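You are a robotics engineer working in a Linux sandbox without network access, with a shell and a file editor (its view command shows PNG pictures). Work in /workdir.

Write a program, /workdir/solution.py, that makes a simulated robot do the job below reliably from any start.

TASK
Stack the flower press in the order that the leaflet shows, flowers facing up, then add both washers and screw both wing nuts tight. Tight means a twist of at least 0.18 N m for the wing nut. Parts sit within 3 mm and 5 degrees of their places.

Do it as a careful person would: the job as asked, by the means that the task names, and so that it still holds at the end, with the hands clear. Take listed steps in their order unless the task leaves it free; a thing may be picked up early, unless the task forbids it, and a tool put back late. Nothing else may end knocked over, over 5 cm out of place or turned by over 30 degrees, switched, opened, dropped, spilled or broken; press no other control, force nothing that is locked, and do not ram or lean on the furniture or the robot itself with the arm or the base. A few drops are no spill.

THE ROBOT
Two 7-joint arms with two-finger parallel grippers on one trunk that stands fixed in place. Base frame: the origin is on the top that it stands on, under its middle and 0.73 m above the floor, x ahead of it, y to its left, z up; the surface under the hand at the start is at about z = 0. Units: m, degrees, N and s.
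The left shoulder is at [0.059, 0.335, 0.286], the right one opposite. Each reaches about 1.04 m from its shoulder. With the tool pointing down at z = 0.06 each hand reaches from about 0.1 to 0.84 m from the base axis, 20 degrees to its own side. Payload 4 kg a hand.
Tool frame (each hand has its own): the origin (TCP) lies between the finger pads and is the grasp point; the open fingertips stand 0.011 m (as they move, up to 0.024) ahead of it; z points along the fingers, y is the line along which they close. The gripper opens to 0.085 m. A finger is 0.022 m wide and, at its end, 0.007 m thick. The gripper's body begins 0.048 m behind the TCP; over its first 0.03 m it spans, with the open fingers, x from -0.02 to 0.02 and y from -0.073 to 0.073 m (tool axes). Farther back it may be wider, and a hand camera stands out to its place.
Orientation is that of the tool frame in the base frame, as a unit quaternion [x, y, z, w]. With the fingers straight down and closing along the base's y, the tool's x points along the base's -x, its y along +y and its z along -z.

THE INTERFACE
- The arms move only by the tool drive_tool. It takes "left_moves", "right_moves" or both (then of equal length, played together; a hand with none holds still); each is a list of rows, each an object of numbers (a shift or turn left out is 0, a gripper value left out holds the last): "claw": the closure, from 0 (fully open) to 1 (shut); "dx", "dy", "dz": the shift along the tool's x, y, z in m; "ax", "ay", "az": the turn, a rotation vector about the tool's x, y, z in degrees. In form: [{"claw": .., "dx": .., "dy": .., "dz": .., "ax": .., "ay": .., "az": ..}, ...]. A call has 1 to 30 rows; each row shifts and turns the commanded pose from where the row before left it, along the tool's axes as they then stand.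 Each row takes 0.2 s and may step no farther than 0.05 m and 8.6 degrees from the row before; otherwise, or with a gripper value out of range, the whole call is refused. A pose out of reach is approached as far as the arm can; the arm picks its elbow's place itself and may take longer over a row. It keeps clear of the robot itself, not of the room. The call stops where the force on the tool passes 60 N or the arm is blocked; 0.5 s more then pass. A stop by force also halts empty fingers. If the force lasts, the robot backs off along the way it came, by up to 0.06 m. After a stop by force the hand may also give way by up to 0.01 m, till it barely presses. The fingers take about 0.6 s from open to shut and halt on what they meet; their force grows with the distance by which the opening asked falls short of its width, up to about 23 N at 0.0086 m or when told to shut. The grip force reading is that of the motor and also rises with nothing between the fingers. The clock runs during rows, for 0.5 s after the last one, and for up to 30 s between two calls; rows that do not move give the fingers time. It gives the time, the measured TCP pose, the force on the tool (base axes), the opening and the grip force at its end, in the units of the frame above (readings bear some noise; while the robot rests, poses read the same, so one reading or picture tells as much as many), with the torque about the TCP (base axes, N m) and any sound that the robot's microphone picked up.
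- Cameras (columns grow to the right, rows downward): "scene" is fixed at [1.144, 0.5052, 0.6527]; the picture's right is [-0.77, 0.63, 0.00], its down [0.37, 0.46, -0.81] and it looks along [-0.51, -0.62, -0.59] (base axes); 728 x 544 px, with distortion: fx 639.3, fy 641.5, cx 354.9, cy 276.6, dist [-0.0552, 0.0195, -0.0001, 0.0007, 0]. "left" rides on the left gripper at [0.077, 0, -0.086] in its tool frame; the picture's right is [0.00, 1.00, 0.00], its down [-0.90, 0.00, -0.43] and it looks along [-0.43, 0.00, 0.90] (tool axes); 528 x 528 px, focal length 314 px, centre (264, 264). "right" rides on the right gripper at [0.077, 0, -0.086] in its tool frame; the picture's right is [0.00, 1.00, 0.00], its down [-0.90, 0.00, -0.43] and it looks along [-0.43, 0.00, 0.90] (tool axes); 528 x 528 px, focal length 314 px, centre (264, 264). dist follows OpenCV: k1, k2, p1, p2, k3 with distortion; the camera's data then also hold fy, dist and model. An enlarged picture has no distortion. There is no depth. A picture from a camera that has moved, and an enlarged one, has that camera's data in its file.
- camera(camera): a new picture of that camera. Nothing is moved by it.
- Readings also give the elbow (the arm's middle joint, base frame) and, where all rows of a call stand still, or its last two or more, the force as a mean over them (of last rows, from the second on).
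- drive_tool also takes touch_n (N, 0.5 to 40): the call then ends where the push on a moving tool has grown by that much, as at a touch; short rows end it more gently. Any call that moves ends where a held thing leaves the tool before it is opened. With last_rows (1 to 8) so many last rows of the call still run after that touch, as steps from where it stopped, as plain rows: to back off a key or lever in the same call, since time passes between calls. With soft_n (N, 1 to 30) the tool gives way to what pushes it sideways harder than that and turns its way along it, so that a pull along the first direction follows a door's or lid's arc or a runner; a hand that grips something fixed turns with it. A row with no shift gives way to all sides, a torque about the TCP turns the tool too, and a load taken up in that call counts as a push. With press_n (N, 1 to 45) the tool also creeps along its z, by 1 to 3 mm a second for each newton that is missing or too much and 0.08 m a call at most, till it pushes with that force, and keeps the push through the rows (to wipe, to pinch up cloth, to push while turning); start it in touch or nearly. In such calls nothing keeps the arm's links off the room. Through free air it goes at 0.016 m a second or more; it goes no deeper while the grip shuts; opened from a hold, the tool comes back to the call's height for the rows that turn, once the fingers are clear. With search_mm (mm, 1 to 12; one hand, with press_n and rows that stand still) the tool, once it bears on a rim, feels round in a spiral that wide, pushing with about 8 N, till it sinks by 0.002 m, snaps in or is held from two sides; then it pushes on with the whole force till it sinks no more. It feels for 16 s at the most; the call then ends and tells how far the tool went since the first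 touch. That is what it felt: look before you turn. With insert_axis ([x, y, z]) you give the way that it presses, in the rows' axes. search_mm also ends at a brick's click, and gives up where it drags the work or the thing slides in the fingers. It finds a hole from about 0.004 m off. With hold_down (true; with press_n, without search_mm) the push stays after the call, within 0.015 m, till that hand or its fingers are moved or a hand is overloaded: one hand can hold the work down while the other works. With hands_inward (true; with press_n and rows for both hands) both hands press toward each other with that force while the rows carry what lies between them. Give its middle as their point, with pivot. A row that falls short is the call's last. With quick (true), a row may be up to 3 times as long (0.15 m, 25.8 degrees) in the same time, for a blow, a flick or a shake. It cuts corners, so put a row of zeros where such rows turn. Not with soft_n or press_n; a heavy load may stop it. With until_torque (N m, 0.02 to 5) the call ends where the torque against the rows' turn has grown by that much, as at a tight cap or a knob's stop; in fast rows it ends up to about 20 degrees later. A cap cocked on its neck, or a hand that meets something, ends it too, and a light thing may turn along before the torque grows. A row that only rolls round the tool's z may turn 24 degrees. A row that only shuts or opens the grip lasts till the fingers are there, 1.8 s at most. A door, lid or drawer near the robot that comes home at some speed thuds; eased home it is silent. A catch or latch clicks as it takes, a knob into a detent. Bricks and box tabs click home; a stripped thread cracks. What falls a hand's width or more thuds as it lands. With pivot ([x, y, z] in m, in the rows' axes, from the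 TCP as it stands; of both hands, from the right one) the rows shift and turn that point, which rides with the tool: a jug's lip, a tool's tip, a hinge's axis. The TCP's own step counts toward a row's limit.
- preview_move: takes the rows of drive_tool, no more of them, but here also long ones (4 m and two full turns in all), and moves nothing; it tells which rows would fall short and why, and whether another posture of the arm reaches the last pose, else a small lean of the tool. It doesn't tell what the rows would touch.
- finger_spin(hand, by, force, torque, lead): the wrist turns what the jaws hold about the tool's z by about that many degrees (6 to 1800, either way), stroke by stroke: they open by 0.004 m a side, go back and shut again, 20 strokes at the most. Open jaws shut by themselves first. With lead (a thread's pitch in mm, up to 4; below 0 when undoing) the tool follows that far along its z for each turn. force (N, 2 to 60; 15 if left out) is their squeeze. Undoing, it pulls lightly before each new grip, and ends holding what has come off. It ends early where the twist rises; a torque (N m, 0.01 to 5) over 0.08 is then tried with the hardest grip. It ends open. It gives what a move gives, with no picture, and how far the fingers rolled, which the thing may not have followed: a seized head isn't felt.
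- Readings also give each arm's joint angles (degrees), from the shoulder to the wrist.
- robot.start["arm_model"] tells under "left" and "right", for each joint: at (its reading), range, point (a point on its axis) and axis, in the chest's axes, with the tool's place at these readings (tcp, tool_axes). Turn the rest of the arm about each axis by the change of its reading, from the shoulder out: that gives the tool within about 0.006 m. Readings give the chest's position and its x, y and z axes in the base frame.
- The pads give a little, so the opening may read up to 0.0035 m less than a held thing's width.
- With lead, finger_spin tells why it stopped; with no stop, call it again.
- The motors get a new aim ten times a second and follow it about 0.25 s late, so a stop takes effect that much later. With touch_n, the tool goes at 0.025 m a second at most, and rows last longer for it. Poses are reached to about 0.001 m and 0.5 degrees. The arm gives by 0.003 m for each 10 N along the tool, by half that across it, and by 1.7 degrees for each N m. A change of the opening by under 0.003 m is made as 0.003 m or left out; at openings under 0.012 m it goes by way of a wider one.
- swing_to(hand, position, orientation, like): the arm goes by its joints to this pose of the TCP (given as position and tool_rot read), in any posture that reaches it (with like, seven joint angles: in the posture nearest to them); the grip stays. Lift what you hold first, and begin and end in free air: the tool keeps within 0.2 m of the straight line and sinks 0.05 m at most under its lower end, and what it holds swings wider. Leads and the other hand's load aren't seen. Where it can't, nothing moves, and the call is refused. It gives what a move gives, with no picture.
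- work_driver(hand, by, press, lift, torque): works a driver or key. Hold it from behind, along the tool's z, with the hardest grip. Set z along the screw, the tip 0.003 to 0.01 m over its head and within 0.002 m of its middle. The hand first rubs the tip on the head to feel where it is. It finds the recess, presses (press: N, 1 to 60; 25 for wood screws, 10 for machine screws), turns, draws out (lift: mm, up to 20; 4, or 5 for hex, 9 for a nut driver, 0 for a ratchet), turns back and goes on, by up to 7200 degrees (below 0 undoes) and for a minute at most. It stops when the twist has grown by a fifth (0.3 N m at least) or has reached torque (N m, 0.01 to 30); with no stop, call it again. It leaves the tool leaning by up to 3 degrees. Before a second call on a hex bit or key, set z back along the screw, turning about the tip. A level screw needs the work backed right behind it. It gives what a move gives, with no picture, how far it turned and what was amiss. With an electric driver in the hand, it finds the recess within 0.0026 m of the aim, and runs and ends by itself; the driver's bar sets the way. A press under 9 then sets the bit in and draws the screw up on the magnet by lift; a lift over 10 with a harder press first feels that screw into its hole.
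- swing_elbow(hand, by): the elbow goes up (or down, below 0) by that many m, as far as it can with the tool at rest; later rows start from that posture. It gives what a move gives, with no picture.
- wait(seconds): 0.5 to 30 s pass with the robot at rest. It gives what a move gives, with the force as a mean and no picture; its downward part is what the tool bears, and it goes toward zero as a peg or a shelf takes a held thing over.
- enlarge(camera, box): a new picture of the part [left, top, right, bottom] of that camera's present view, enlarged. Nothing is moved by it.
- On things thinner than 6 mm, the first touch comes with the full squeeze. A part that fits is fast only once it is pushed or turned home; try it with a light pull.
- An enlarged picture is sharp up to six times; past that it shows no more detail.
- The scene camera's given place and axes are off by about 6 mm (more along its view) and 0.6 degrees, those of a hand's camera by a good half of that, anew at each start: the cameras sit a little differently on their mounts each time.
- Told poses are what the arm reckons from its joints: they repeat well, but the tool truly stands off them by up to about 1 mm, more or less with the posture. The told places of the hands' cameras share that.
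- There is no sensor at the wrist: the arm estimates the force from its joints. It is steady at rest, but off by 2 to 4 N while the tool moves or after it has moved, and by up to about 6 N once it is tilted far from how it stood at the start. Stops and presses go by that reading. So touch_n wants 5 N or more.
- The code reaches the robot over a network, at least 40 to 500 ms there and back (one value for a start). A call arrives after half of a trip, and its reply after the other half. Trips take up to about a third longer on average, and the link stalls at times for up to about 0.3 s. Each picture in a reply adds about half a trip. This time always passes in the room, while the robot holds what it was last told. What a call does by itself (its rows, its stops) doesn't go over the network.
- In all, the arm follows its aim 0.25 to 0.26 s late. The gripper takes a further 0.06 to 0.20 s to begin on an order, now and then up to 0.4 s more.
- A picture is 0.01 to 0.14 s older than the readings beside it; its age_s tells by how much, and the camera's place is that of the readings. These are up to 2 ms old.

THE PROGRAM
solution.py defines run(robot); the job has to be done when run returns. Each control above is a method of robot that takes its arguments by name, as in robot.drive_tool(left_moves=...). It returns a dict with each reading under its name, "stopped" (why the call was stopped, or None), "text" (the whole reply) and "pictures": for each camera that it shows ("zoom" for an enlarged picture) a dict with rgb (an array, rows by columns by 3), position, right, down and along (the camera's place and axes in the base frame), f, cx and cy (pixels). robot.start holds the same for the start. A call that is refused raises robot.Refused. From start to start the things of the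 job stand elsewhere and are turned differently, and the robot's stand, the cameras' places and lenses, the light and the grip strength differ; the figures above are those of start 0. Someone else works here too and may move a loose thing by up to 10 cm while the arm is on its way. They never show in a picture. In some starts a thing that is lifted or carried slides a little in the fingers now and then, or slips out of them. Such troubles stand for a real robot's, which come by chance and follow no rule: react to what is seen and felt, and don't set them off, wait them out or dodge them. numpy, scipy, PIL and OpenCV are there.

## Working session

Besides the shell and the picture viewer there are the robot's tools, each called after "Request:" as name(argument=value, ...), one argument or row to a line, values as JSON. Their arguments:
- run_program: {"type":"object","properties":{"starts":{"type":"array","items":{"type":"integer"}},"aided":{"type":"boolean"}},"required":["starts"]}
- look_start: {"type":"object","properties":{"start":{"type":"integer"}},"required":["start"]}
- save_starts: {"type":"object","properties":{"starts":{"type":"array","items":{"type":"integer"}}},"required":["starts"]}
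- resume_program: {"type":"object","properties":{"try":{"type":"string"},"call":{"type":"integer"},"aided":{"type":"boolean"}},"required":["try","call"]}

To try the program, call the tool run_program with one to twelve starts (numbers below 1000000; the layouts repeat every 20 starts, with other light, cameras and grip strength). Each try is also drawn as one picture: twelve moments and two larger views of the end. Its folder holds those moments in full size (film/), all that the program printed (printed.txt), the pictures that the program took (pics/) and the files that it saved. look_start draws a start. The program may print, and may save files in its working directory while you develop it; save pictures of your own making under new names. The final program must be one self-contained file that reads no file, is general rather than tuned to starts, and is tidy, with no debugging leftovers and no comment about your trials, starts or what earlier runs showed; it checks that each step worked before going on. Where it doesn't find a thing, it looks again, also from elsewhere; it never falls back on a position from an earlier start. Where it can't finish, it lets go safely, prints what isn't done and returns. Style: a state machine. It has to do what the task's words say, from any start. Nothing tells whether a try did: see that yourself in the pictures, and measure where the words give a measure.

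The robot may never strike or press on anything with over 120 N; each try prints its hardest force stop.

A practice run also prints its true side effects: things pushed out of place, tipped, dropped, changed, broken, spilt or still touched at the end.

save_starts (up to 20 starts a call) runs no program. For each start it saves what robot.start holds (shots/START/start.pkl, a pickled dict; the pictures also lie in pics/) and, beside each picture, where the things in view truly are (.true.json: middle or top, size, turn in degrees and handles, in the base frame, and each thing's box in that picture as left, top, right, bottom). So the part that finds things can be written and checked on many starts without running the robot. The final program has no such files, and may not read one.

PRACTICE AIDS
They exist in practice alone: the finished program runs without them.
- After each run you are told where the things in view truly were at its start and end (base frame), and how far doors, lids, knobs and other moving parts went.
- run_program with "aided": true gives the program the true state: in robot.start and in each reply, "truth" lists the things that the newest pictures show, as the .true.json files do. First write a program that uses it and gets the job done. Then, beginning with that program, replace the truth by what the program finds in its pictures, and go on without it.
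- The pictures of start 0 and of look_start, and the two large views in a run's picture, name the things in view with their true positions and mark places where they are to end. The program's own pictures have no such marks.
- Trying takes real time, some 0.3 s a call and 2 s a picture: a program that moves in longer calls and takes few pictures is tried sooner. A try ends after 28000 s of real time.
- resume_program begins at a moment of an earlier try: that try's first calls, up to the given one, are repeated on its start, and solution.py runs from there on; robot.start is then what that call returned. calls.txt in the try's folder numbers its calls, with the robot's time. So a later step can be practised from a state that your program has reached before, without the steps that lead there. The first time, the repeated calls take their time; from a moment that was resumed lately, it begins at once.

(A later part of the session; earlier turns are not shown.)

Request:
run_program(
  starts=[3001,3018,3033,3004,3005,3006,3007,3008,3009,3011,3015,3019],
)

```text
start 3001: the program ran to its end; ended at 1159 s after 760 calls; force stops 0; side effects: none; picture: runs/055_start3001/film.png
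truly, at the start (base frame, m): press base middle [0.548, 0.053, 0.041], turned 135.0 degrees; cardboard spacer middle [0.829, -0.048, 0.017], turned 133.0 degrees; fern blotter middle [0.387, 0.274, 0.016], turned 136.0 degrees; cardboard spacer middle [0.327, 0.214, 0.017], turned 134.0 degrees; poppy blotter middle [0.769, -0.108, 0.016], turned 133.0 degrees; cardboard spacer middle [0.709, -0.168, 0.017], turned 136.0 degrees; marigold blotter middle [0.267, 0.154, 0.016], turned 134.0 degrees; cardboard spacer middle [0.447, 0.334, 0.017], turned 133.0 degrees; lavender blotter middle [0.649, -0.228, 0.016], turned 136.0 degrees; cardboard spacer middle [0.638, 0.143, 0.017], turned 134.0 degrees; press lid middle [0.46, -0.015, 0.021], turned 134.0 degrees; washer middle [0.686, 0.0, 0.016], turned 135.0 degrees; washer middle [0.495, 0.191, 0.016], turned 135.0 degrees; wing nut middle [0.579, -0.119, 0.015], turned 120.0 degrees; wing nut middle [0.432, 0.098, 0.015], turned 96.0 degrees; flower press leaflet middle [0.314, -0.117, 0.133], turned 133.0 degrees
truly, at the end (base frame, m): press base middle [0.545, 0.053, 0.041], turned 136.0 degrees; cardboard spacer middle [0.546, 0.053, 0.049], turned 136.0 degrees; fern blotter middle [0.546, 0.053, 0.027], turned 136.0 degrees; cardboard spacer middle [0.545, 0.053, 0.03], turned 136.0 degrees; poppy blotter middle [0.545, 0.054, 0.034], turned 136.0 degrees; cardboard spacer middle [0.545, 0.053, 0.037], turned 136.0 degrees; marigold blotter middle [0.545, 0.053, 0.04], turned 136.0 degrees; cardboard spacer middle [0.545, 0.053, 0.043], turned 136.0 degrees; lavender blotter middle [0.546, 0.054, 0.046], turned 136.0 degrees; cardboard spacer middle [0.545, 0.053, 0.024], turned 136.0 degrees;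 press lid middle [0.546, 0.054, 0.057], turned 136.0 degrees; washer middle [0.593, 0.006, 0.064], turned 92.0 degrees; washer middle [0.498, 0.099, 0.064], turned 103.0 degrees; wing nut middle [0.592, 0.007, 0.074], turned -22.0 degrees; wing nut middle [0.498, 0.099, 0.074], turned -63.0 degrees
Setback: the leaflet is not in sight.
Setback: the leaflet is not in sight.
The press is stacked and both wing nuts are tight.

start 3018: the program ran to its end; ended at 1242 s after 487 calls; force stops 0; side effects: none; picture: runs/055_start3018/film.png
truly, at the start (base frame, m): press base middle [0.511, -0.064, 0.041], turned 46.0 degrees; cardboard spacer middle [0.758, -0.119, 0.017], turned 133.0 degrees; fern blotter middle [0.316, 0.203, 0.016], turned 136.0 degrees; cardboard spacer middle [0.256, 0.143, 0.017], turned 134.0 degrees; poppy blotter middle [0.698, -0.179, 0.016], turned 133.0 degrees; cardboard spacer middle [0.638, -0.239, 0.017], turned 136.0 degrees; marigold blotter middle [0.196, 0.083, 0.016], turned 134.0 degrees; cardboard spacer middle [0.377, 0.263, 0.017], turned 133.0 degrees; lavender blotter middle [0.578, -0.299, 0.016], turned 136.0 degrees; cardboard spacer middle [0.567, 0.072, 0.017], turned 134.0 degrees; press lid middle [0.556, -0.264, 0.024], turned -49.0 degrees; washer middle [0.615, -0.071, 0.016], turned 135.0 degrees; washer middle [0.424, 0.12, 0.016], turned 135.0 degrees; wing nut middle [0.462, -0.184, 0.015], turned -62.0 degrees; wing nut middle [0.445, 0.053, 0.015], turned -10.0 degrees; flower press leaflet middle [0.218, -0.167, 0.133], turned 134.0 degrees
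truly, at the end (base frame, m): press base middle [0.51, -0.064, 0.041], turned 46.0 degrees; cardboard spacer middle [0.509, -0.064, 0.049], turned 46.0 degrees; fern blotter middle [0.51, -0.064, 0.027], turned -134.0 degrees; cardboard spacer middle [0.509, -0.064, 0.03], turned -133.0 degrees; poppy blotter middle [0.508, -0.065, 0.033], turned -134.0 degrees; cardboard spacer middle [0.509, -0.064, 0.043], turned -133.0 degrees; marigold blotter middle [0.509, -0.064, 0.04], turned -134.0 degrees; cardboard spacer middle [0.509, -0.063, 0.037], turned 46.0 degrees; lavender blotter middle [0.508, -0.065, 0.046], turned -134.0 degrees; cardboard spacer middle [0.51, -0.064, 0.024], turned 46.0 degrees; press lid middle [0.443, -0.477, 0.006], turned -122.0 degrees; washer middle [0.615, -0.071, 0.016], turned 135.0 degrees; washer middle [0.424, 0.12, 0.016], turned 135.0 degrees; wing nut middle [0.463, -0.186, 0.015], turned -62.0 degrees; wing nut middle [0.443, 0.053, 0.015], turned -10.0 degrees
Setback: the spacer slipped out of the fingers.
Setback: the lid slipped out of the fingers.
Setback: no lid is in sight.
Setback: no lid is in sight.
Setback: no lid is in sight.
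Setback: no lid is in sight.
Setback: no lid is in sight.
Setback: no lid is in sight.
Setback: no lid is in sight.
Setback: no clear way for the right arm.
Setback: no lid is in sight.
Setback: no lid is in sight.
Setback: no lid is in sight.
Setback: no lid is in sight.
Setback: no lid is in sight.
Setback: no lid is in sight.
Setback: no lid is in sight.
Not done: add lid, add washer, add washer, tighten nut 1, tighten nut 2

start 3033: the program ran to its end; ended at 1416 s after 738 calls; force stops 0; side effects: none; picture: runs/055_start3033/film.png
truly, at the start (base frame, m): press base middle [0.442, -0.053, 0.041], turned 135.0 degrees; cardboard spacer middle [0.723, -0.154, 0.017], turned 133.0 degrees; fern blotter middle [0.281, 0.168, 0.016], turned 136.0 degrees; cardboard spacer middle [0.221, 0.108, 0.017], turned 134.0 degrees; poppy blotter middle [0.663, -0.214, 0.016], turned 133.0 degrees; cardboard spacer middle [0.603, -0.274, 0.017], turned 136.0 degrees; marigold blotter middle [0.161, 0.048, 0.016], turned 134.0 degrees; cardboard spacer middle [0.341, 0.228, 0.017], turned 133.0 degrees; lavender blotter middle [0.543, -0.334, 0.016], turned 136.0 degrees; cardboard spacer middle [0.532, 0.037, 0.017], turned 134.0 degrees; press lid middle [0.352, -0.143, 0.021], turned 135.0 degrees; washer middle [0.58, -0.106, 0.016], turned 135.0 degrees; washer middle [0.389, 0.085, 0.016], turned 135.0 degrees; wing nut middle [0.385, -0.081, 0.015], turned -35.0 degrees; wing nut middle [0.329, 0.056, 0.015], turned 16.0 degrees; flower press leaflet middle [0.277, -0.282, 0.133], turned 138.0 degrees
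truly, at the end (base frame, m): press base middle [0.441, -0.054, 0.041], turned 135.0 degrees; cardboard spacer middle [0.441, -0.053, 0.049], turned 135.0 degrees; fern blotter middle [0.441, -0.054, 0.027], turned 135.0 degrees; cardboard spacer middle [0.44, -0.054, 0.03], turned 135.0 degrees; poppy blotter middle [0.44, -0.053, 0.033], turned 135.0 degrees; cardboard spacer middle [0.441, -0.053, 0.037], turned 135.0 degrees; marigold blotter middle [0.44, -0.054, 0.04], turned 135.0 degrees; cardboard spacer middle [0.441, -0.053, 0.043], turned 135.0 degrees; lavender blotter middle [0.441, -0.053, 0.046], turned 135.0 degrees; cardboard spacer middle [0.44, -0.054, 0.024], turned 135.0 degrees; press lid middle [0.441, -0.053, 0.057], turned 135.0 degrees; washer middle [0.395, -0.007, 0.064], turned 133.0 degrees; washer middle [0.488, -0.101, 0.064], turned 125.0 degrees; wing nut middle [0.487, -0.101, 0.074], turned 2.0 degrees; wing nut middle [0.394, -0.007, 0.074], turned -104.0 degrees; yellow t-shirt middle [0.648, -0.55, 0.033], its own corners (two of the hem, then the upper outer ends) [[0.603, -0.572, 0.001], [0.652, -0.529, 0.001], [0.696, -0.478, 0.001], [0.63, -0.623, 0.001]], the middle of its top edge [0.676, -0.517, 0.04], 18% lying open
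The press is stacked and both wing nuts are tight.

start 3004: the program ran to its end; ended at 1290 s after 818 calls; force stops 0; side effects: none; picture: runs/055_start3004/film.png
truly, at the start (base frame, m): press base middle [0.467, 0.013, 0.041], turned 131.0 degrees; cardboard spacer middle [0.758, -0.048, 0.017], turned 133.0 degrees; fern blotter middle [0.316, 0.274, 0.016], turned 136.0 degrees; cardboard spacer middle [0.256, 0.214, 0.017], turned 134.0 degrees; poppy blotter middle [0.698, -0.108, 0.016], turned 133.0 degrees; cardboard spacer middle [0.638, -0.168, 0.017], turned 136.0 degrees; marigold blotter middle [0.196, 0.154, 0.016], turned 134.0 degrees; cardboard spacer middle [0.377, 0.334, 0.017], turned 133.0 degrees; lavender blotter middle [0.578, -0.228, 0.016], turned 136.0 degrees; cardboard spacer middle [0.567, 0.143, 0.017], turned 134.0 degrees; press lid middle [0.387, -0.037, 0.021], turned 135.0 degrees; washer middle [0.615, 0.0, 0.016], turned 135.0 degrees; washer middle [0.424, 0.191, 0.016], turned 135.0 degrees; wing nut middle [0.645, 0.038, 0.015], turned 109.0 degrees; wing nut middle [0.45, 0.155, 0.015], turned -112.0 degrees; flower press leaflet middle [0.276, -0.151, 0.133], turned 134.0 degrees
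truly, at the end (base frame, m): press base middle [0.469, 0.014, 0.041], turned 130.0 degrees; cardboard spacer middle [0.469, 0.014, 0.049], turned 130.0 degrees; fern blotter middle [0.469, 0.014, 0.027], turned 130.0 degrees; cardboard spacer middle [0.469, 0.014, 0.03], turned 130.0 degrees; poppy blotter middle [0.469, 0.014, 0.033], turned 131.0 degrees; cardboard spacer middle [0.47, 0.014, 0.037], turned 130.0 degrees; marigold blotter middle [0.469, 0.014, 0.04], turned 130.0 degrees; cardboard spacer middle [0.469, 0.014, 0.043], turned 130.0 degrees; lavender blotter middle [0.469, 0.013, 0.046], turned 130.0 degrees; cardboard spacer middle [0.469, 0.014, 0.024], turned 130.0 degrees; press lid middle [0.469, 0.014, 0.057], turned 130.0 degrees; washer middle [0.426, 0.064, 0.064], turned 110.0 degrees; washer middle [0.511, -0.037, 0.064], turned 125.0 degrees; wing nut middle [0.512, -0.036, 0.074], turned 32.0 degrees; wing nut middle [0.426, 0.064, 0.074], turned 49.0 degrees
Setback: the press is not in sight.
The press is stacked and both wing nuts are tight.

start 3005: the program ran to its end; ended at 521 s after 247 calls; force stops 0; side effects: none; picture: runs/055_start3005/film.png
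truly, at the start (base frame, m): press base middle [0.485, -0.034, 0.041], turned -3.0 degrees; cardboard spacer middle [0.758, -0.119, 0.017], turned 133.0 degrees; fern blotter middle [0.316, 0.203, 0.016], turned 136.0 degrees; cardboard spacer middle [0.256, 0.143, 0.017], turned 134.0 degrees; poppy blotter middle [0.698, -0.179, 0.016], turned 133.0 degrees; cardboard spacer middle [0.638, -0.239, 0.017], turned 136.0 degrees; marigold blotter middle [0.196, 0.083, 0.016], turned 134.0 degrees; cardboard spacer middle [0.377, 0.263, 0.017], turned 133.0 degrees; lavender blotter middle [0.578, -0.299, 0.016], turned 136.0 degrees; cardboard spacer middle [0.567, 0.072, 0.017], turned 134.0 degrees; press lid middle [0.387, -0.108, 0.021], turned 135.0 degrees; washer middle [0.615, -0.071, 0.016], turned 135.0 degrees; washer middle [0.424, 0.12, 0.016], turned 135.0 degrees; wing nut middle [0.581, -0.101, 0.015], turned -123.0 degrees; wing nut middle [0.468, 0.175, 0.015], turned 20.0 degrees; flower press leaflet middle [0.35, -0.301, 0.133], turned 132.0 degrees
truly, at the end (base frame, m): press base middle [0.485, -0.034, 0.041], turned -3.0 degrees; cardboard spacer middle [0.758, -0.119, 0.017], turned 133.0 degrees; fern blotter middle [0.485, 0.03, 0.009], turned 175.0 degrees; cardboard spacer middle [0.256, 0.143, 0.017], turned 134.0 degrees; poppy blotter middle [0.698, -0.179, 0.016], turned 133.0 degrees; cardboard spacer middle [0.638, -0.239, 0.017], turned 136.0 degrees; marigold blotter middle [0.196, 0.083, 0.016], turned 134.0 degrees; cardboard spacer middle [0.377, 0.263, 0.017], turned 133.0 degrees; lavender blotter middle [0.578, -0.299, 0.016], turned 136.0 degrees; cardboard spacer middle [0.485, -0.035, 0.024], turned 177.0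 degrees; press lid middle [0.387, -0.108, 0.021], turned 135.0 degrees; washer middle [0.615, -0.071, 0.016], turned 135.0 degrees; washer middle [0.424, 0.12, 0.016], turned 135.0 degrees; wing nut middle [0.58, -0.103, 0.015], turned -123.0 degrees; wing nut middle [0.466, 0.175, 0.015], turned 20.0 degrees; flower press leaflet middle [0.35, -0.301, 0.133], turned 132.0 degrees
Setback: the fern slipped out of the fingers.
Setback: the fingers missed the fern.
Setback: the fingers missed the fern.
Setback: the fingers missed the fern.
Setback: the fingers missed the fern.
Setback: the fingers missed the fern.
Setback: the fingers missed the fern.
Setback: the fingers missed the fern.
Setback: the fingers missed the fern.
Setback: the fingers missed the fern.
Setback: the fingers missed the fern.
Setback: the fingers missed the fern.
Setback: the fingers missed the fern.
Setback: the fingers missed the fern.
Not done: add fern, add spacer, add poppy, add marigold, add lavender, add lid, add washer, add washer, tighten nut 1, tighten nut 2

start 3006: the program ran to its end; ended at 1246 s after 779 calls; force stops 0; side effects: none; picture: runs/055_start3006/film.png
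truly, at the start (base frame, m): press base middle [0.442, 0.018, 0.041], turned 135.0 degrees; cardboard spacer middle [0.723, -0.083, 0.017], turned 133.0 degrees; fern blotter middle [0.281, 0.239, 0.016], turned 136.0 degrees; cardboard spacer middle [0.221, 0.178, 0.017], turned 134.0 degrees; poppy blotter middle [0.663, -0.143, 0.016], turned 133.0 degrees; cardboard spacer middle [0.603, -0.203, 0.017], turned 136.0 degrees; marigold blotter middle [0.161, 0.118, 0.016], turned 134.0 degrees; cardboard spacer middle [0.341, 0.299, 0.017], turned 133.0 degrees; lavender blotter middle [0.543, -0.264, 0.016], turned 136.0 degrees; cardboard spacer middle [0.532, 0.108, 0.017], turned 134.0 degrees; press lid middle [0.352, -0.073, 0.021], turned 135.0 degrees; washer middle [0.58, -0.035, 0.016], turned 135.0 degrees; washer middle [0.389, 0.155, 0.016], turned 135.0 degrees; wing nut middle [0.477, -0.093, 0.015], turned -88.0 degrees; wing nut middle [0.241, 0.003, 0.015], turned 173.0 degrees; flower press leaflet middle [0.245, -0.201, 0.133], turned 140.0 degrees
truly, at the end (base frame, m): press base middle [0.44, 0.017, 0.041], turned 136.0 degrees; cardboard spacer middle [0.441, 0.018, 0.049], turned 136.0 degrees; fern blotter middle [0.44, 0.018, 0.027], turned 136.0 degrees; cardboard spacer middle [0.44, 0.018, 0.03], turned 136.0 degrees; poppy blotter middle [0.441, 0.018, 0.034], turned 136.0 degrees; cardboard spacer middle [0.44, 0.018, 0.037], turned 136.0 degrees; marigold blotter middle [0.44, 0.018, 0.04], turned 136.0 degrees; cardboard spacer middle [0.441, 0.017, 0.043], turned 136.0 degrees; lavender blotter middle [0.441, 0.018, 0.046], turned 136.0 degrees; cardboard spacer middle [0.44, 0.018, 0.024], turned 136.0 degrees; press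 lid middle [0.441, 0.018, 0.057], turned 136.0 degrees; washer middle [0.394, 0.063, 0.064], turned 137.0 degrees; washer middle [0.488, -0.029, 0.064], turned 129.0 degrees; wing nut middle [0.488, -0.029, 0.074], turned 140.0 degrees; wing nut middle [0.393, 0.063, 0.074], turned -171.0 degrees
The press is stacked and both wing nuts are tight.

start 3007: the program ran to its end; ended at 1210 s after 685 calls; force stops 0; side effects: none; picture: runs/055_start3007/film.png
truly, at the start (base frame, m): press base middle [0.483, -0.055, 0.041], turned 155.0 degrees; cardboard spacer middle [0.758, -0.119, 0.017], turned 133.0 degrees; fern blotter middle [0.316, 0.203, 0.016], turned 136.0 degrees; cardboard spacer middle [0.256, 0.143, 0.017], turned 134.0 degrees; poppy blotter middle [0.698, -0.179, 0.016], turned 133.0 degrees; cardboard spacer middle [0.638, -0.239, 0.017], turned 136.0 degrees; marigold blotter middle [0.196, 0.083, 0.016], turned 134.0 degrees; cardboard spacer middle [0.377, 0.263, 0.017], turned 133.0 degrees; lavender blotter middle [0.578, -0.299, 0.016], turned 136.0 degrees; cardboard spacer middle [0.567, 0.072, 0.017], turned 134.0 degrees; press lid middle [0.387, -0.108, 0.021], turned 135.0 degrees; washer middle [0.615, -0.071, 0.016], turned 135.0 degrees; washer middle [0.424, 0.12, 0.016], turned 135.0 degrees; wing nut middle [0.553, -0.004, 0.015], turned 20.0 degrees; wing nut middle [0.492, 0.187, 0.015], turned 72.0 degrees; flower press leaflet middle [0.303, -0.234, 0.133], turned 135.0 degrees
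truly, at the end (base frame, m): press base middle [0.482, -0.055, 0.041], turned 154.0 degrees; cardboard spacer middle [0.483, -0.054, 0.05], turned 154.0 degrees; fern blotter middle [0.482, -0.055, 0.027], turned 154.0 degrees; cardboard spacer middle [0.483, -0.055, 0.03], turned 154.0 degrees; poppy blotter middle [0.483, -0.055, 0.034], turned 154.0 degrees; cardboard spacer middle [0.483, -0.055, 0.037], turned 154.0 degrees; marigold blotter middle [0.483, -0.054, 0.04], turned 154.0 degrees; cardboard spacer middle [0.482, -0.055, 0.043], turned 154.0 degrees; lavender blotter middle [0.483, -0.055, 0.046], turned 154.0 degrees; cardboard spacer middle [0.483, -0.055, 0.024], turned 154.0 degrees; press lid middle [0.483, -0.055, 0.057], turned 154.0 degrees; washer middle [0.542, -0.084, 0.064], turned 132.0 degrees; washer middle [0.423, -0.026, 0.064], turned 133.0 degrees; wing nut middle [0.542, -0.084, 0.074], turned -109.0 degrees; wing nut middle [0.423, -0.026, 0.074], turned 89.0 degrees
The press is stacked and both wing nuts are tight.

start 3008: the program ran to its end; ended at 1391 s after 755 calls; force stops 0; side effects: none; picture: runs/055_start3008/film.png
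truly, at the start (base frame, m): press base middle [0.522, 0.017, 0.041], turned 145.0 degrees; cardboard spacer middle [0.829, -0.048, 0.017], turned 133.0 degrees; fern blotter middle [0.387, 0.274, 0.016], turned 136.0 degrees; cardboard spacer middle [0.327, 0.214, 0.017], turned 134.0 degrees; poppy blotter middle [0.769, -0.108, 0.016], turned 133.0 degrees; cardboard spacer middle [0.709, -0.168, 0.017], turned 136.0 degrees; marigold blotter middle [0.267, 0.154, 0.016], turned 134.0 degrees; cardboard spacer middle [0.447, 0.334, 0.017], turned 133.0 degrees; lavender blotter middle [0.649, -0.228, 0.016], turned 136.0 degrees; cardboard spacer middle [0.638, 0.143, 0.017], turned 134.0 degrees; press lid middle [0.458, -0.037, 0.021], turned 135.0 degrees; washer middle [0.686, 0.0, 0.016], turned 135.0 degrees; washer middle [0.495, 0.191, 0.016], turned 135.0 degrees; wing nut middle [0.576, -0.096, 0.015], turned -87.0 degrees; wing nut middle [0.554, 0.136, 0.015], turned -158.0 degrees; flower press leaflet middle [0.354, -0.141, 0.133], turned 135.0 degrees
truly, at the end (base frame, m): press base middle [0.52, 0.019, 0.041], turned 146.0 degrees; cardboard spacer middle [0.52, 0.019, 0.049], turned 146.0 degrees; fern blotter middle [0.519, 0.019, 0.027], turned 145.0 degrees; cardboard spacer middle [0.52, 0.019, 0.03], turned 146.0 degrees; poppy blotter middle [0.52, 0.019, 0.033], turned 146.0 degrees; cardboard spacer middle [0.52, 0.019, 0.037], turned 146.0 degrees; marigold blotter middle [0.52, 0.019, 0.04], turned 146.0 degrees; cardboard spacer middle [0.52, 0.019, 0.043], turned 146.0 degrees; lavender blotter middle [0.52, 0.019, 0.046], turned 146.0 degrees; cardboard spacer middle [0.519, 0.02, 0.024], turned 145.0 degrees; press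 lid middle [0.52, 0.018, 0.057], turned 146.0 degrees; washer middle [0.574, -0.019, 0.064], turned 119.0 degrees; washer middle [0.466, 0.055, 0.064], turned 129.0 degrees; wing nut middle [0.574, -0.018, 0.074], turned -3.0 degrees; wing nut middle [0.465, 0.056, 0.074], turned 58.0 degrees
The press is stacked and both wing nuts are tight.

start 3009: the program ran to its end; ended at 1315 s after 677 calls; force stops 1, the hardest at 60 N; side effects: none; picture: runs/055_start3009/film.png
truly, at the start (base frame, m): press base middle [0.522, 0.049, 0.041], turned -23.0 degrees; cardboard spacer middle [0.794, -0.013, 0.017], turned 133.0 degrees; fern blotter middle [0.352, 0.309, 0.016], turned 136.0 degrees; cardboard spacer middle [0.292, 0.249, 0.017], turned 134.0 degrees; poppy blotter middle [0.734, -0.073, 0.016], turned 133.0 degrees; cardboard spacer middle [0.673, -0.133, 0.017], turned 136.0 degrees; marigold blotter middle [0.232, 0.189, 0.016], turned 134.0 degrees; cardboard spacer middle [0.412, 0.369, 0.017], turned 133.0 degrees; lavender blotter middle [0.613, -0.193, 0.016], turned 136.0 degrees; cardboard spacer middle [0.603, 0.178, 0.017], turned 134.0 degrees; press lid middle [0.422, -0.002, 0.021], turned 135.0 degrees; washer middle [0.651, 0.035, 0.016], turned 135.0 degrees; washer middle [0.46, 0.226, 0.016], turned 135.0 degrees; wing nut middle [0.518, -0.066, 0.015], turned 128.0 degrees; wing nut middle [0.439, 0.178, 0.015], turned 106.0 degrees; yellow t-shirt middle [0.719, -0.409, 0.033], its own corners (two of the hem, then the upper outer ends) [[0.673, -0.431, 0.001], [0.723, -0.388, 0.001], [0.766, -0.336, 0.001], [0.7, -0.481, 0.001]], the middle of its top edge [0.747, -0.376, 0.04], 18% lying open
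truly, at the end (base frame, m): press base middle [0.511, 0.032, 0.043], turned -21.0 degrees; cardboard spacer middle [0.51, 0.033, 0.051], turned 159.0 degrees; cardboard spacer middle [0.51, 0.032, 0.032], turned 159.0 degrees; cardboard spacer middle [0.51, 0.032, 0.038], turned 159.0 degrees; cardboard spacer middle [0.51, 0.033, 0.044], turned 159.0 degrees; lavender blotter middle [0.511, 0.033, 0.048], turned 159.0 degrees; cardboard spacer middle [0.51, 0.03, 0.026], turned 159.0 degrees; press lid middle [0.512, 0.032, 0.059], turned 159.0 degrees; washer middle [0.45, 0.056, 0.066], turned 178.0 degrees; washer middle [0.464, 0.095, 0.016], turned -70.0 degrees; wing nut middle [0.519, -0.067, 0.015], turned 128.0 degrees; wing nut middle [0.447, 0.018, 0.014], turned 126.0 degrees
Setback: the marigold slipped out of the fingers.
Setback: the fingers missed the marigold.
Setback: the fingers missed the marigold.
Setback: the fingers missed the marigold.
Setback: the fingers missed the marigold.
Setback: the fingers missed the marigold.
Setback: the fingers missed the marigold.
Setback: the fingers missed the marigold.
Setback: the fingers missed the marigold.
Setback: the fingers missed the marigold.
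Setback: the marigold did not go over the bolts.
Setback: the spacer is not where it was seen.
Setback: the fingers missed the lid.
Setback: the fingers missed the lid.
Setback: the fingers missed the lid.
Setback: the washer did not go over the bolt.
Setback: the bolt is not in sight.
Setback: the bolt is not in sight.
Setback: the washer slipped out of the fingers.
Setback: no arm can get there.
Setback: no arm can get there.
Setback: no arm can get there.
Setback: no arm can get there.
Setback: the fingers missed the washer.
Setback: the fingers missed the washer.
Setback: the fingers missed the washer.
Setback: the washer is not where it was seen.
Not done: add washer, tighten nut 1, tighten nut 2

start 3011: the program ran to its end; ended at 1502 s after 834 calls; force stops 0; side effects: none; picture: runs/055_start3011/film.png
truly, at the start (base frame, m): press base middle [0.477, -0.018, 0.041], turned 135.0 degrees; cardboard spacer middle [0.758, -0.119, 0.017], turned 133.0 degrees; fern blotter middle [0.316, 0.203, 0.016], turned 136.0 degrees; cardboard spacer middle [0.256, 0.143, 0.017], turned 134.0 degrees; poppy blotter middle [0.698, -0.179, 0.016], turned 133.0 degrees; cardboard spacer middle [0.638, -0.239, 0.017], turned 136.0 degrees; marigold blotter middle [0.196, 0.083, 0.016], turned 134.0 degrees; cardboard spacer middle [0.377, 0.263, 0.017], turned 133.0 degrees; lavender blotter middle [0.578, -0.299, 0.016], turned 136.0 degrees; cardboard spacer middle [0.567, 0.072, 0.017], turned 134.0 degrees; press lid middle [0.387, -0.108, 0.021], turned 135.0 degrees; washer middle [0.615, -0.071, 0.016], turned 135.0 degrees; washer middle [0.424, 0.12, 0.016], turned 135.0 degrees; wing nut middle [0.532, 0.019, 0.015], turned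 99.0 degrees; wing nut middle [0.384, 0.056, 0.015], turned 6.0 degrees; flower press leaflet middle [0.312, -0.246, 0.133], turned 136.0 degrees
truly, at the end (base frame, m): press base middle [0.479, -0.017, 0.041], turned 135.0 degrees; cardboard spacer middle [0.478, -0.017, 0.049], turned 135.0 degrees; fern blotter middle [0.479, -0.018, 0.027], turned 134.0 degrees; cardboard spacer middle [0.479, -0.017, 0.03], turned 135.0 degrees; poppy blotter middle [0.478, -0.017, 0.033], turned 135.0 degrees; cardboard spacer middle [0.479, -0.018, 0.037], turned 135.0 degrees; marigold blotter middle [0.479, -0.017, 0.04], turned 135.0 degrees; cardboard spacer middle [0.48, -0.017, 0.043], turned 135.0 degrees; lavender blotter middle [0.479, -0.018, 0.046], turned 135.0 degrees; cardboard spacer middle [0.479, -0.017, 0.024], turned 135.0 degrees; press lid middle [0.478, -0.018, 0.057], turned 135.0 degrees; washer middle [0.432, 0.029, 0.064], turned 98.0 degrees; washer middle [0.525, -0.065, 0.064], turned 125.0 degrees; wing nut middle [0.525, -0.064, 0.074], turned 1.0 degrees; wing nut middle [0.432, 0.03, 0.074], turned -7.0 degrees
Setback: the leaflet is not in sight.
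Setback: the leaflet is not in sight.
The press is stacked and both wing nuts are tight.

start 3015: the program ran to its end; ended at 1039 s after 673 calls; force stops 0; side effects: none; picture: runs/055_start3015/film.png
truly, at the start (base frame, m): press base middle [0.513, 0.088, 0.041], turned 135.0 degrees; cardboard spacer middle [0.794, -0.013, 0.017], turned 133.0 degrees; fern blotter middle [0.352, 0.309, 0.016], turned 136.0 degrees; cardboard spacer middle [0.292, 0.249, 0.017], turned 134.0 degrees; poppy blotter middle [0.734, -0.073, 0.016], turned 133.0 degrees; cardboard spacer middle [0.673, -0.133, 0.017], turned 136.0 degrees; marigold blotter middle [0.232, 0.189, 0.016], turned 134.0 degrees; cardboard spacer middle [0.412, 0.369, 0.017], turned 133.0 degrees; lavender blotter middle [0.613, -0.193, 0.016], turned 136.0 degrees; cardboard spacer middle [0.603, 0.178, 0.017], turned 134.0 degrees; press lid middle [0.422, -0.002, 0.021], turned 135.0 degrees; washer middle [0.651, 0.035, 0.016], turned 135.0 degrees; washer middle [0.46, 0.226, 0.016], turned 135.0 degrees; wing nut middle [0.546, -0.072, 0.015], turned 59.0 degrees; wing nut middle [0.341, 0.093, 0.015], turned 133.0 degrees; flower press leaflet middle [0.343, -0.144, 0.133], turned 134.0 degrees
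truly, at the end (base frame, m): press base middle [0.513, 0.087, 0.041], turned 135.0 degrees; cardboard spacer middle [0.514, 0.088, 0.049], turned 135.0 degrees; fern blotter middle [0.513, 0.088, 0.027], turned 135.0 degrees; cardboard spacer middle [0.513, 0.088, 0.03], turned 134.0 degrees; poppy blotter middle [0.513, 0.088, 0.034], turned 135.0 degrees; cardboard spacer middle [0.514, 0.087, 0.037], turned 134.0 degrees; marigold blotter middle [0.513, 0.088, 0.04], turned 134.0 degrees; cardboard spacer middle [0.514, 0.088, 0.043], turned 135.0 degrees; lavender blotter middle [0.514, 0.088, 0.046], turned 135.0 degrees; cardboard spacer middle [0.513, 0.088, 0.024], turned 134.0 degrees; press lid middle [0.514, 0.088, 0.057], turned 135.0 degrees; washer middle [0.467, 0.134, 0.064], turned 130.0 degrees; washer middle [0.56, 0.04, 0.064], turned 145.0 degrees; wing nut middle [0.56, 0.041, 0.074], turned -27.0 degrees; wing nut middle [0.467, 0.134, 0.074], turned 45.0 degrees
Setback: the poppy did not go over the bolts.
The press is stacked and both wing nuts are tight.

start 3019: the program ran to its end; ended at 1380 s after 683 calls; force stops 0; side effects: none; picture: runs/055_start3019/film.png
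truly, at the start (base frame, m): press base middle [0.407, -0.018, 0.041], turned 135.0 degrees; cardboard spacer middle [0.688, -0.119, 0.017], turned 133.0 degrees; fern blotter middle [0.246, 0.203, 0.016], turned 136.0 degrees; cardboard spacer middle [0.186, 0.143, 0.017], turned 134.0 degrees; poppy blotter middle [0.628, -0.179, 0.016], turned 133.0 degrees; cardboard spacer middle [0.567, -0.239, 0.017], turned 136.0 degrees; marigold blotter middle [0.126, 0.083, 0.016], turned 134.0 degrees; cardboard spacer middle [0.306, 0.263, 0.017], turned 133.0 degrees; lavender blotter middle [0.507, -0.299, 0.016], turned 136.0 degrees; cardboard spacer middle [0.497, 0.072, 0.017], turned 134.0 degrees; press lid middle [0.329, -0.08, 0.021], turned -32.0 degrees; washer middle [0.544, -0.071, 0.016], turned 135.0 degrees; washer middle [0.354, 0.12, 0.016], turned 135.0 degrees; wing nut middle [0.462, -0.183, 0.015], turned 168.0 degrees; wing nut middle [0.407, 0.189, 0.015], turned 16.0 degrees; blue project board middle [0.407, -0.018, 0.008], turned 135.0 degrees
truly, at the end (base frame, m): press base middle [0.406, -0.017, 0.041], turned 135.0 degrees; cardboard spacer middle [0.406, -0.018, 0.049], turned 135.0 degrees; fern blotter middle [0.406, -0.018, 0.027], turned 135.0 degrees; cardboard spacer middle [0.405, -0.017, 0.03], turned 135.0 degrees; poppy blotter middle [0.406, -0.018, 0.033], turned 135.0 degrees; cardboard spacer middle [0.406, -0.018, 0.037], turned 135.0 degrees; marigold blotter middle [0.406, -0.018, 0.04], turned 135.0 degrees; cardboard spacer middle [0.405, -0.018, 0.043], turned 135.0 degrees; lavender blotter middle [0.406, -0.018, 0.046], turned 135.0 degrees; cardboard spacer middle [0.406, -0.018, 0.024], turned 135.0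 degrees; press lid middle [0.406, -0.018, 0.057], turned 135.0 degrees; washer middle [0.359, 0.03, 0.064], turned 140.0 degrees; washer middle [0.453, -0.064, 0.064], turned 135.0 degrees; wing nut middle [0.452, -0.064, 0.074], turned -70.0 degrees; wing nut middle [0.359, 0.03, 0.074], turned -23.0 degrees; yellow t-shirt middle [0.613, -0.515, 0.033], its own corners (two of the hem, then the upper outer ends) [[0.567, -0.537, 0.001], [0.617, -0.494, 0.001], [0.66, -0.442, 0.001], [0.594, -0.587, 0.001]], the middle of its top edge [0.641, -0.482, 0.04], 18% lying open
The press is stacked and both wing nuts are tight.
```

```bash
cd /workdir && cat dev/lib.py && cat dev/ed.py && cat build.sh res.sh res2.sh && cat dev/dbg.py && cat /tmp/l.py; ls runs/055_start3005 runs/055_start3005/pics | head -150
```

```text
import json,sys,glob,pickle,time,os
_d='/workdir/dev'
for _f in sorted(glob.glob(_d+'/p[0-9]*.py')): exec(compile(open(_f).read(),_f,'exec'))
np.set_printoptions(precision=4,suppress=True,linewidth=170)
sys.path.insert(0,_d+'/..')
from mont import mont
def load(f):
    d=json.load(open(f[:-4]+'.json')); d={k:(np.array(v) if isinstance(v,list) else v) for k,v in d.items()}
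    d['rgb']=cv2.imread(f)[:,:,::-1].copy(); return d
def bgr(a): return np.clip(a,0,255).astype(np.uint8)[:,:,::-1].copy()
def draw(im,view,pts,col=(0,255,0),r=1):
    for u in view.project(np.asarray(pts)): 
        if abs(u).max()<5000: cv2.circle(im,(int((u[0]-.5)*16),int((u[1]-.5)*16)),r*16,col,-1,cv2.LINE_AA,4)
def things(i):
    th={}
    for c in ['scene','left','right']:
        for x in json.load(open(f'shots/{i}/pics/000_{c}.true.json'))['things']: th[(x['name'],tuple(x.get('centre',[0])))]=x
    return list(th.values())
STARTS=sorted(int(f.split('/')[1]) for f in glob.glob('shots/*/start.pkl'))
exec(open(_d+'/dbg.py').read())
def layout(i):
    """offline Job for layout i, from the saved truth"""
    i=33 if i==13 else i
    class R: start=pickle.load(open(f'shots/{i}/start.pkl','rb'))
    job=Job(R); T=things(i)
    for k in STARTS:
        if k%20==i%20 and k!=i: T=T+[t for t in things(k) if not any(t['name']==u['name'] and gap(t.get('centre',[9,9]),u.get('centre',[0,0]))<0.01 for u in T)]
    truth_survey(job,[t for t in T if any(w in t['name'] for w in ('press','spacer','blotter','washer','nut')) and 'centre' in t])
    v=View(R.start['pictures']['scene']); job.room.board=find_board(v)
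    if job.room.leaflet is None: job.room.leaflet=find_leaflet(v,job.room.board)
    return job
def terms(self,poses,opening=FULL_OPENING):
    import inspect
    poses = np.atleast_2d(poses)
    joints, elbow, wrist = self.posture(poses)
    slack = np.minimum(joints - self.limits[:, 0], self.limits[:, 1] - joints) - JOINT_MARGIN
    spheres = hand_spheres(opening)
    hand = poses[:, None, :3] + np.einsum("nij,kj->nki", tool_axes(poses[:, 3], poses[:, 4]), spheres[:, :3])
    links = np.stack([a + t * (b - a) for a, b in ((self.shoulder, elbow), (elbow, wrist)) for t in np.linspace(0.25, 1, 6)], axis=1)
    for k in range(len(poses)):
        w=(self.room.to_work(hand[k])-spheres[:,3])[2:]
        print('   ',self.side[0],poses[k].round(3),'q',joints[k].round(),'slack %.0f'%slack[k].min(),'span %.3f'%np.linalg.norm(wrist[k]-self.shoulder),'work %.3f(%d)'%(w.min(),w.argmin()+2),'leaf %.3f'%(self.room.to_leaflet(hand[k])-spheres[:,3]).min(),'links %.3f'%np.minimum(self.room.to_work(links[k]),self.room.to_leaflet(links[k])).min(),'ease %.2f'%self.ease(poses[k],opening)[0])
def pic_of(run,call):
    calls=[int(l.split()[0]) for l in open(f'runs/{run}/calls.txt') if l.split() and l.split()[0].isdigit() and l.split()[-1] in('enlarge','camera')]
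    pics=sorted([f for f in glob.glob(f'runs/{run}/pics/*.png') if '/000_' not in f],key=lambda f:int(os.path.basename(f).split('_')[0]))
    return pics[calls.index(call)]
import re
def states_of(run):
    """(name, step text, first call, last call, side, log text) for each state of a debug run"""
    txt=open(f'runs/{run}/printed.txt').read(); out=[]; side='right'
    chunks=txt.split('\n> ')[1:]
    for a,b in zip(chunks,chunks[1:]):
        n0,n1=(int(re.search(r' n (\d+)',x).group(1)) for x in (a,b))
        m=re.search(r'plan (\w+)',a); side=m.group(1) if m else side
        out.append((a.split()[0],a.split('\n')[0],n0+1,n1,side,a))
    return out
def calls_of(run): return {int(l.split()[0]):l.split()[-1] for l in open(f'runs/{run}/calls.txt') if l.split() and l.split()[0].isdigit()}
def offline_job(run,gain_calls):
    """a Job for a run that left no dump: layout from the truth, colour gains from its own pictures"""
    job=layout(int(run.split('start')[1])%20); job.loose=[]
    for n in gain_calls:
        f=pic_of(run,n); a=job.arms['right' in f]
        a.gains=a.gains*colour_gains(a._view(load(f)),job.room.board)
    return job
def view_of(job,run,n,opening=0.085,side=None):
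    f=pic_of(run,n); a=job.arms['right' in f if side is None else side=='right']
    a.reading=dict(a.reading); a.reading[f'{a.side}_gripper_width']=opening
    return a._view(load(f))
def sub(f,a,b,n=1):
    s=open(f).read(); assert s.count(a)>=1,(f,a); assert n==0 or s.count(a)==n,(f,a,s.count(a)); open(f,'w').write(s.replace(a,b))
p1,p2,p3,p4,p5=['dev/p1_geometry.py','dev/p2_vision.py','dev/p3_parts.py','dev/p4_arm.py','dev/p5_job.py']
#!/bin/sh
cd /workdir; cat dev/p[0-9]*.py "$@" > solution.py; python3 -m py_compile solution.py
#!/bin/bash
# res.sh runs/X/jobN.pkl [state] : build a solution that resumes from that pickle
cd /workdir; ./emb.sh $1 >/dev/null; N=$(basename $1 .pkl); N=${N#job}
cat > /tmp/x.py <<P
def run(robot):
    job=restore(Counted(robot,$N),'emb.pkl'); job.run(job.${2:-next_step})
P
./build.sh dev/dbg.py dev/_emb.py /tmp/x.py; echo call $N
#!/bin/bash
# res2.sh runs/X/jobN.pkl CALL state [python code] : resume at any call from an earlier pickle
cd /workdir; ./emb.sh $1 >/dev/null
cat > /tmp/x.py <<P
def run(robot):
    job=restore(Counted(robot,$2),'emb.pkl')
    for a in job.arms:
        a.reading=robot.start; a.aim=a.frame; a.parked=a.pose[2]>0.35
    job.arm=min(job.arms,key=lambda a:a.pose[2])
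    $4
    job.run(job.$3)
P
./build.sh dev/dbg.py dev/_emb.py /tmp/x.py; echo call $2
# dev only
import pickle,time
np.set_printoptions(precision=4,suppress=True,linewidth=200)
def rep(a,tag=''):
    p=a.pose
    print('    ',tag,a.side[0],'p',(p[:3]*1000).round(1),p[3:].round(1),'err',((a.frame-a.aim)[:3,3]*1000).round(1),'F',a.read('ft_force'),'w',a.opening,(a.reading['stopped'] or '')[:90],a.reading.get('sound') or '',flush=True)
def note(*a): print('    ',*[np.round(x,3) if isinstance(x,(float,np.floating,np.ndarray)) else x for x in a],flush=True)
def note_state(job,state):
    if state.__name__!='next_step': print('>',state.__name__,job.steps[job.done] if job.done<len(job.steps) else '','t',getattr(job.robot,'clock',0),'n',getattr(job.robot,'n',0),'cpu %.0f'%time.process_time(),flush=True)
def slip_text(a,b):
    s=invert(a)@b
    return '%s %s'%((s[:3,3]*1000).round(1),np.degrees(cv2.Rodrigues(s[:3,:3])[0].ravel()).round(1))
def stock_text(found): return ' | '.join('%s %.0f,%.0f,%.1f y%.0f t%.0f s%.2f%s'%(p.kind,*(p.centre*1000),p.yaw,tilt_of(p.frame),p.score,' under '+p.under if p.under else '') for p in found)
def posture_text(a):
    q=np.array(a.read('joint angles'))
    return 'q %s %s %s'%(a.side[0],q.round().astype(int).tolist(),slip_text(a.aim,a.frame))
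def stroke_text(a):
    T=[(t['centre'],t['yaw']) for t in a.reading.get('truth') or [] if ('nut' in t['name'] and t['centre'][2]>0.04 and gap(t['centre'],a.pose)<0.03) or 'base' in t['name']]
    return '%s az %.0f F %s Tz %.2f w %.1f %s %s'%((a.pose[:3]*1000).round(1),a.pose[3],a.read('ft_force'),a.read('torque')[2],a.opening*1000,T or '',a.reading.get('sound') or '')
_n=[0]; _shown=[]
def show(views,pts,frame,support=None): _shown[:]=[views,pts,frame,support]
def save_shown(name):
    views,pts,frame,support=_shown; ims=[]
    for v in views:
        im=np.clip(v.rgb*(0.6+0.4*v.clear[...,None]),0,255).astype(np.uint8)[:,:,::-1].copy()
        for i,u in enumerate(v.project(apply(frame,pts))):
            s=1 if support is None else support[i]
            if abs(u).max()<5000: cv2.circle(im,(int((u[0]-.5)*16),int((u[1]-.5)*16)),16,(0,255,0) if s==1 else (0,0,255) if s==0 else (255,0,0),-1,cv2.LINE_AA,4)
        ims.append(im)
    cv2.imwrite(name,np.hstack(ims))
def truth_survey(job,truth):
    job.loose=[]
    for t in truth:
        n=t['name']; c=np.array(t['centre'])
        if 'leaflet' in n: job.room.leaflet=level_frame(at_height(c,0)+0.0965*heading(t['yaw']-90),t['yaw'])
        elif n=='press base': job.room.press=level_frame(at_height(c,BOARD_Z),t['yaw'])
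        elif n=='washer': job.loose.append(Part('washer',level_frame(at_height(c,0.0166),0.)))
        elif n=='wing nut': job.loose.append(Part('nut',level_frame(at_height(c,BOARD_Z),t['yaw']-90)@NUT_LYING))
        else:
            k='spacer' if 'spacer' in n else 'lid' if 'lid' in n else n.split()[0]
            job.loose.append(Part(k,level_frame(at_height(c,t['foot_top_z'][0]+THICKNESS[k]),t['yaw'])))
    job.plan_steps(['spacer','fern','spacer','poppy','spacer','marigold','spacer','lavender','spacer','lid'])
def dump(job):
    if not hasattr(job.robot,'n'): return ''
    st={k:v for k,v in job.__dict__.items() if k not in('arms','room','robot','overview','arm','to_calibrate','loose','random')}
    st['loose']=[(p.kind,p.frame,p.score,p.under) for p in job.loose]
    arms=[{k:v for k,v in a.__dict__.items() if k not in('room','robot','lens','load')} for a in job.arms]
    for a in arms: a['reading']={k:v for k,v in a['reading'].items() if k not in('pictures','text','truth','arm_model')}
    lens=[{k:v for k,v in a.lens.__dict__.items() if k not in('rgb','clear')} for a in job.arms]
    name='job%d.pkl'%job.robot.n
    pickle.dump((st,arms,job.room.__dict__,lens,job.arms.index(job.arm)),open(name,'wb'))
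    return name
def restore(robot,name):
    st,arms,room,lens,active=pickle.load(open(name,'rb'))
    job=Job.__new__(Job); job.misses=0; job.holds_tried=[]; job.tight_at={}; job.nut_heights={}; job.turned=0; job.press_home=None; job.__dict__.update(st); job.robot=robot; job.room=Room(); job.room.__dict__.update(room); job.room.holder=None
    job.loose=[Part(*p) for p in st['loose']]; job.arms=[]; job.to_calibrate=[]; job.random=np.random.default_rng(0)
    for d,l in zip(arms,lens):
        a=Arm.__new__(Arm); a.gains=1.0; a.__dict__.update(d); a.robot=robot; a.room=job.room; a.load=None; job.arms.append(a)
        a.lens=View.__new__(View); a.lens.__dict__.update(l)
    job.arm=job.arms[active]
    return job
class Counted:
    def __init__(s,r,n=0): s.r=r; s.n=n; s.start=r.start; s.Refused=r.Refused; s.clock=0
    def __getattr__(s,k):
        f=getattr(s.r,k)
        def g(**kw):
            s.n+=1; t=time.time(); c=s.clock; s.last=f(**kw); s.clock=s.last.get('clock',s.clock)
            with open('times.txt','a') as o: o.write('%d %s sim %.1f real %.1f\n'%(s.n,k,s.clock-c,time.time()-t))
            if s.last.get('sound'): print('     SOUND',s.last['sound'])
            return s.last
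        return g
def run(robot):
    job=Job(Counted(robot)); job.run(job.next_step)
exec(open('dev/lib.py').read())
run=sys.argv[1]; a,b=int(sys.argv[2]),int(sys.argv[3])
T={int(l.split()[0]):l.split()[1] for l in open(f'runs/{run}/calls.txt') if l.split() and l.split()[0].isdigit()}
C=calls_of(run)
for n in range(a,b+1):
    if n in C and C[n] in('camera','enlarge'):
        f=pic_of(run,n); d=json.load(open(f[:-4]+'.json'))
        v=View(load(f)); c=v.told
        cam=rigid(Rotation.from_matrix(np.array([[0,1,0],[-.903,0,-.43],[-.43,0,.903]]).T).as_matrix(),(0.077,0,-0.086))
        print(n,T[n],os.path.basename(f),pose_of(c@invert(cam)).round(3) if C[n]=='camera' else '')
runs/055_start3005:
calls.txt
film
film.png
pics
printed.txt
solution.py

runs/055_start3005/pics:
000_left.json
000_left.png
000_right.json
000_right.png
000_scene.json
000_scene.png
007_scene.json
007_scene.png
009_right.json
009_right.png
012_right.json
012_right.png
015_right.json
015_right.png
016_zoom.json
016_zoom.png
017_zoom.json
017_zoom.png
019_right.json
019_right.png
020_zoom.json
020_zoom.png
021_zoom.json
021_zoom.png
024_right.json
024_right.png
025_zoom.json
025_zoom.png
026_zoom.json
026_zoom.png
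029_right.json
029_right.png
030_zoom.json
030_zoom.png
031_zoom.json
031_zoom.png
035_left.json
035_left.png
037_zoom.json
037_zoom.png
038_zoom.json
038_zoom.png
040_left.json
040_left.png
041_zoom.json
041_zoom.png
042_zoom.json
042_zoom.png
045_left.json
045_left.png
046_zoom.json
046_zoom.png
047_zoom.json
047_zoom.png
050_left.json
050_left.png
051_zoom.json
051_zoom.png
052_zoom.json
052_zoom.png
055_left.json
055_left.png
062_left.json
062_left.png
063_zoom.json
063_zoom.png
064_zoom.json
064_zoom.png
065_zoom.json
065_zoom.png
072_zoom.json
072_zoom.png
076_left.json
076_left.png
081_left.json
081_left.png
087_right.json
087_right.png
090_right.json
090_right.png
097_right.json
097_right.png
098_zoom.json
098_zoom.png
099_zoom.json
099_zoom.png
100_zoom.json
100_zoom.png
106_right.json
106_right.png
108_right.json
108_right.png
111_right.json
111_right.png
122_left.json
122_left.png
125_left.json
125_left.png
128_left.json
128_left.png
139_left.json
139_left.png
141_left.json
141_left.png
144_left.json
144_left.png
153_left.json
153_left.png
155_left.json
155_left.png
158_left.json
158_left.png
167_left.json
167_left.png
169_left.json
169_left.png
172_left.json
172_left.png
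181_left.json
181_left.png
183_left.json
183_left.png
185_left.json
185_left.png
196_right.json
196_right.png
198_right.json
198_right.png
200_right.json
200_right.png
210_left.json
210_left.png
213_left.json
213_left.png
215_left.json
215_left.png
224_left.json
224_left.png
226_left.json
226_left.png
229_left.json
```

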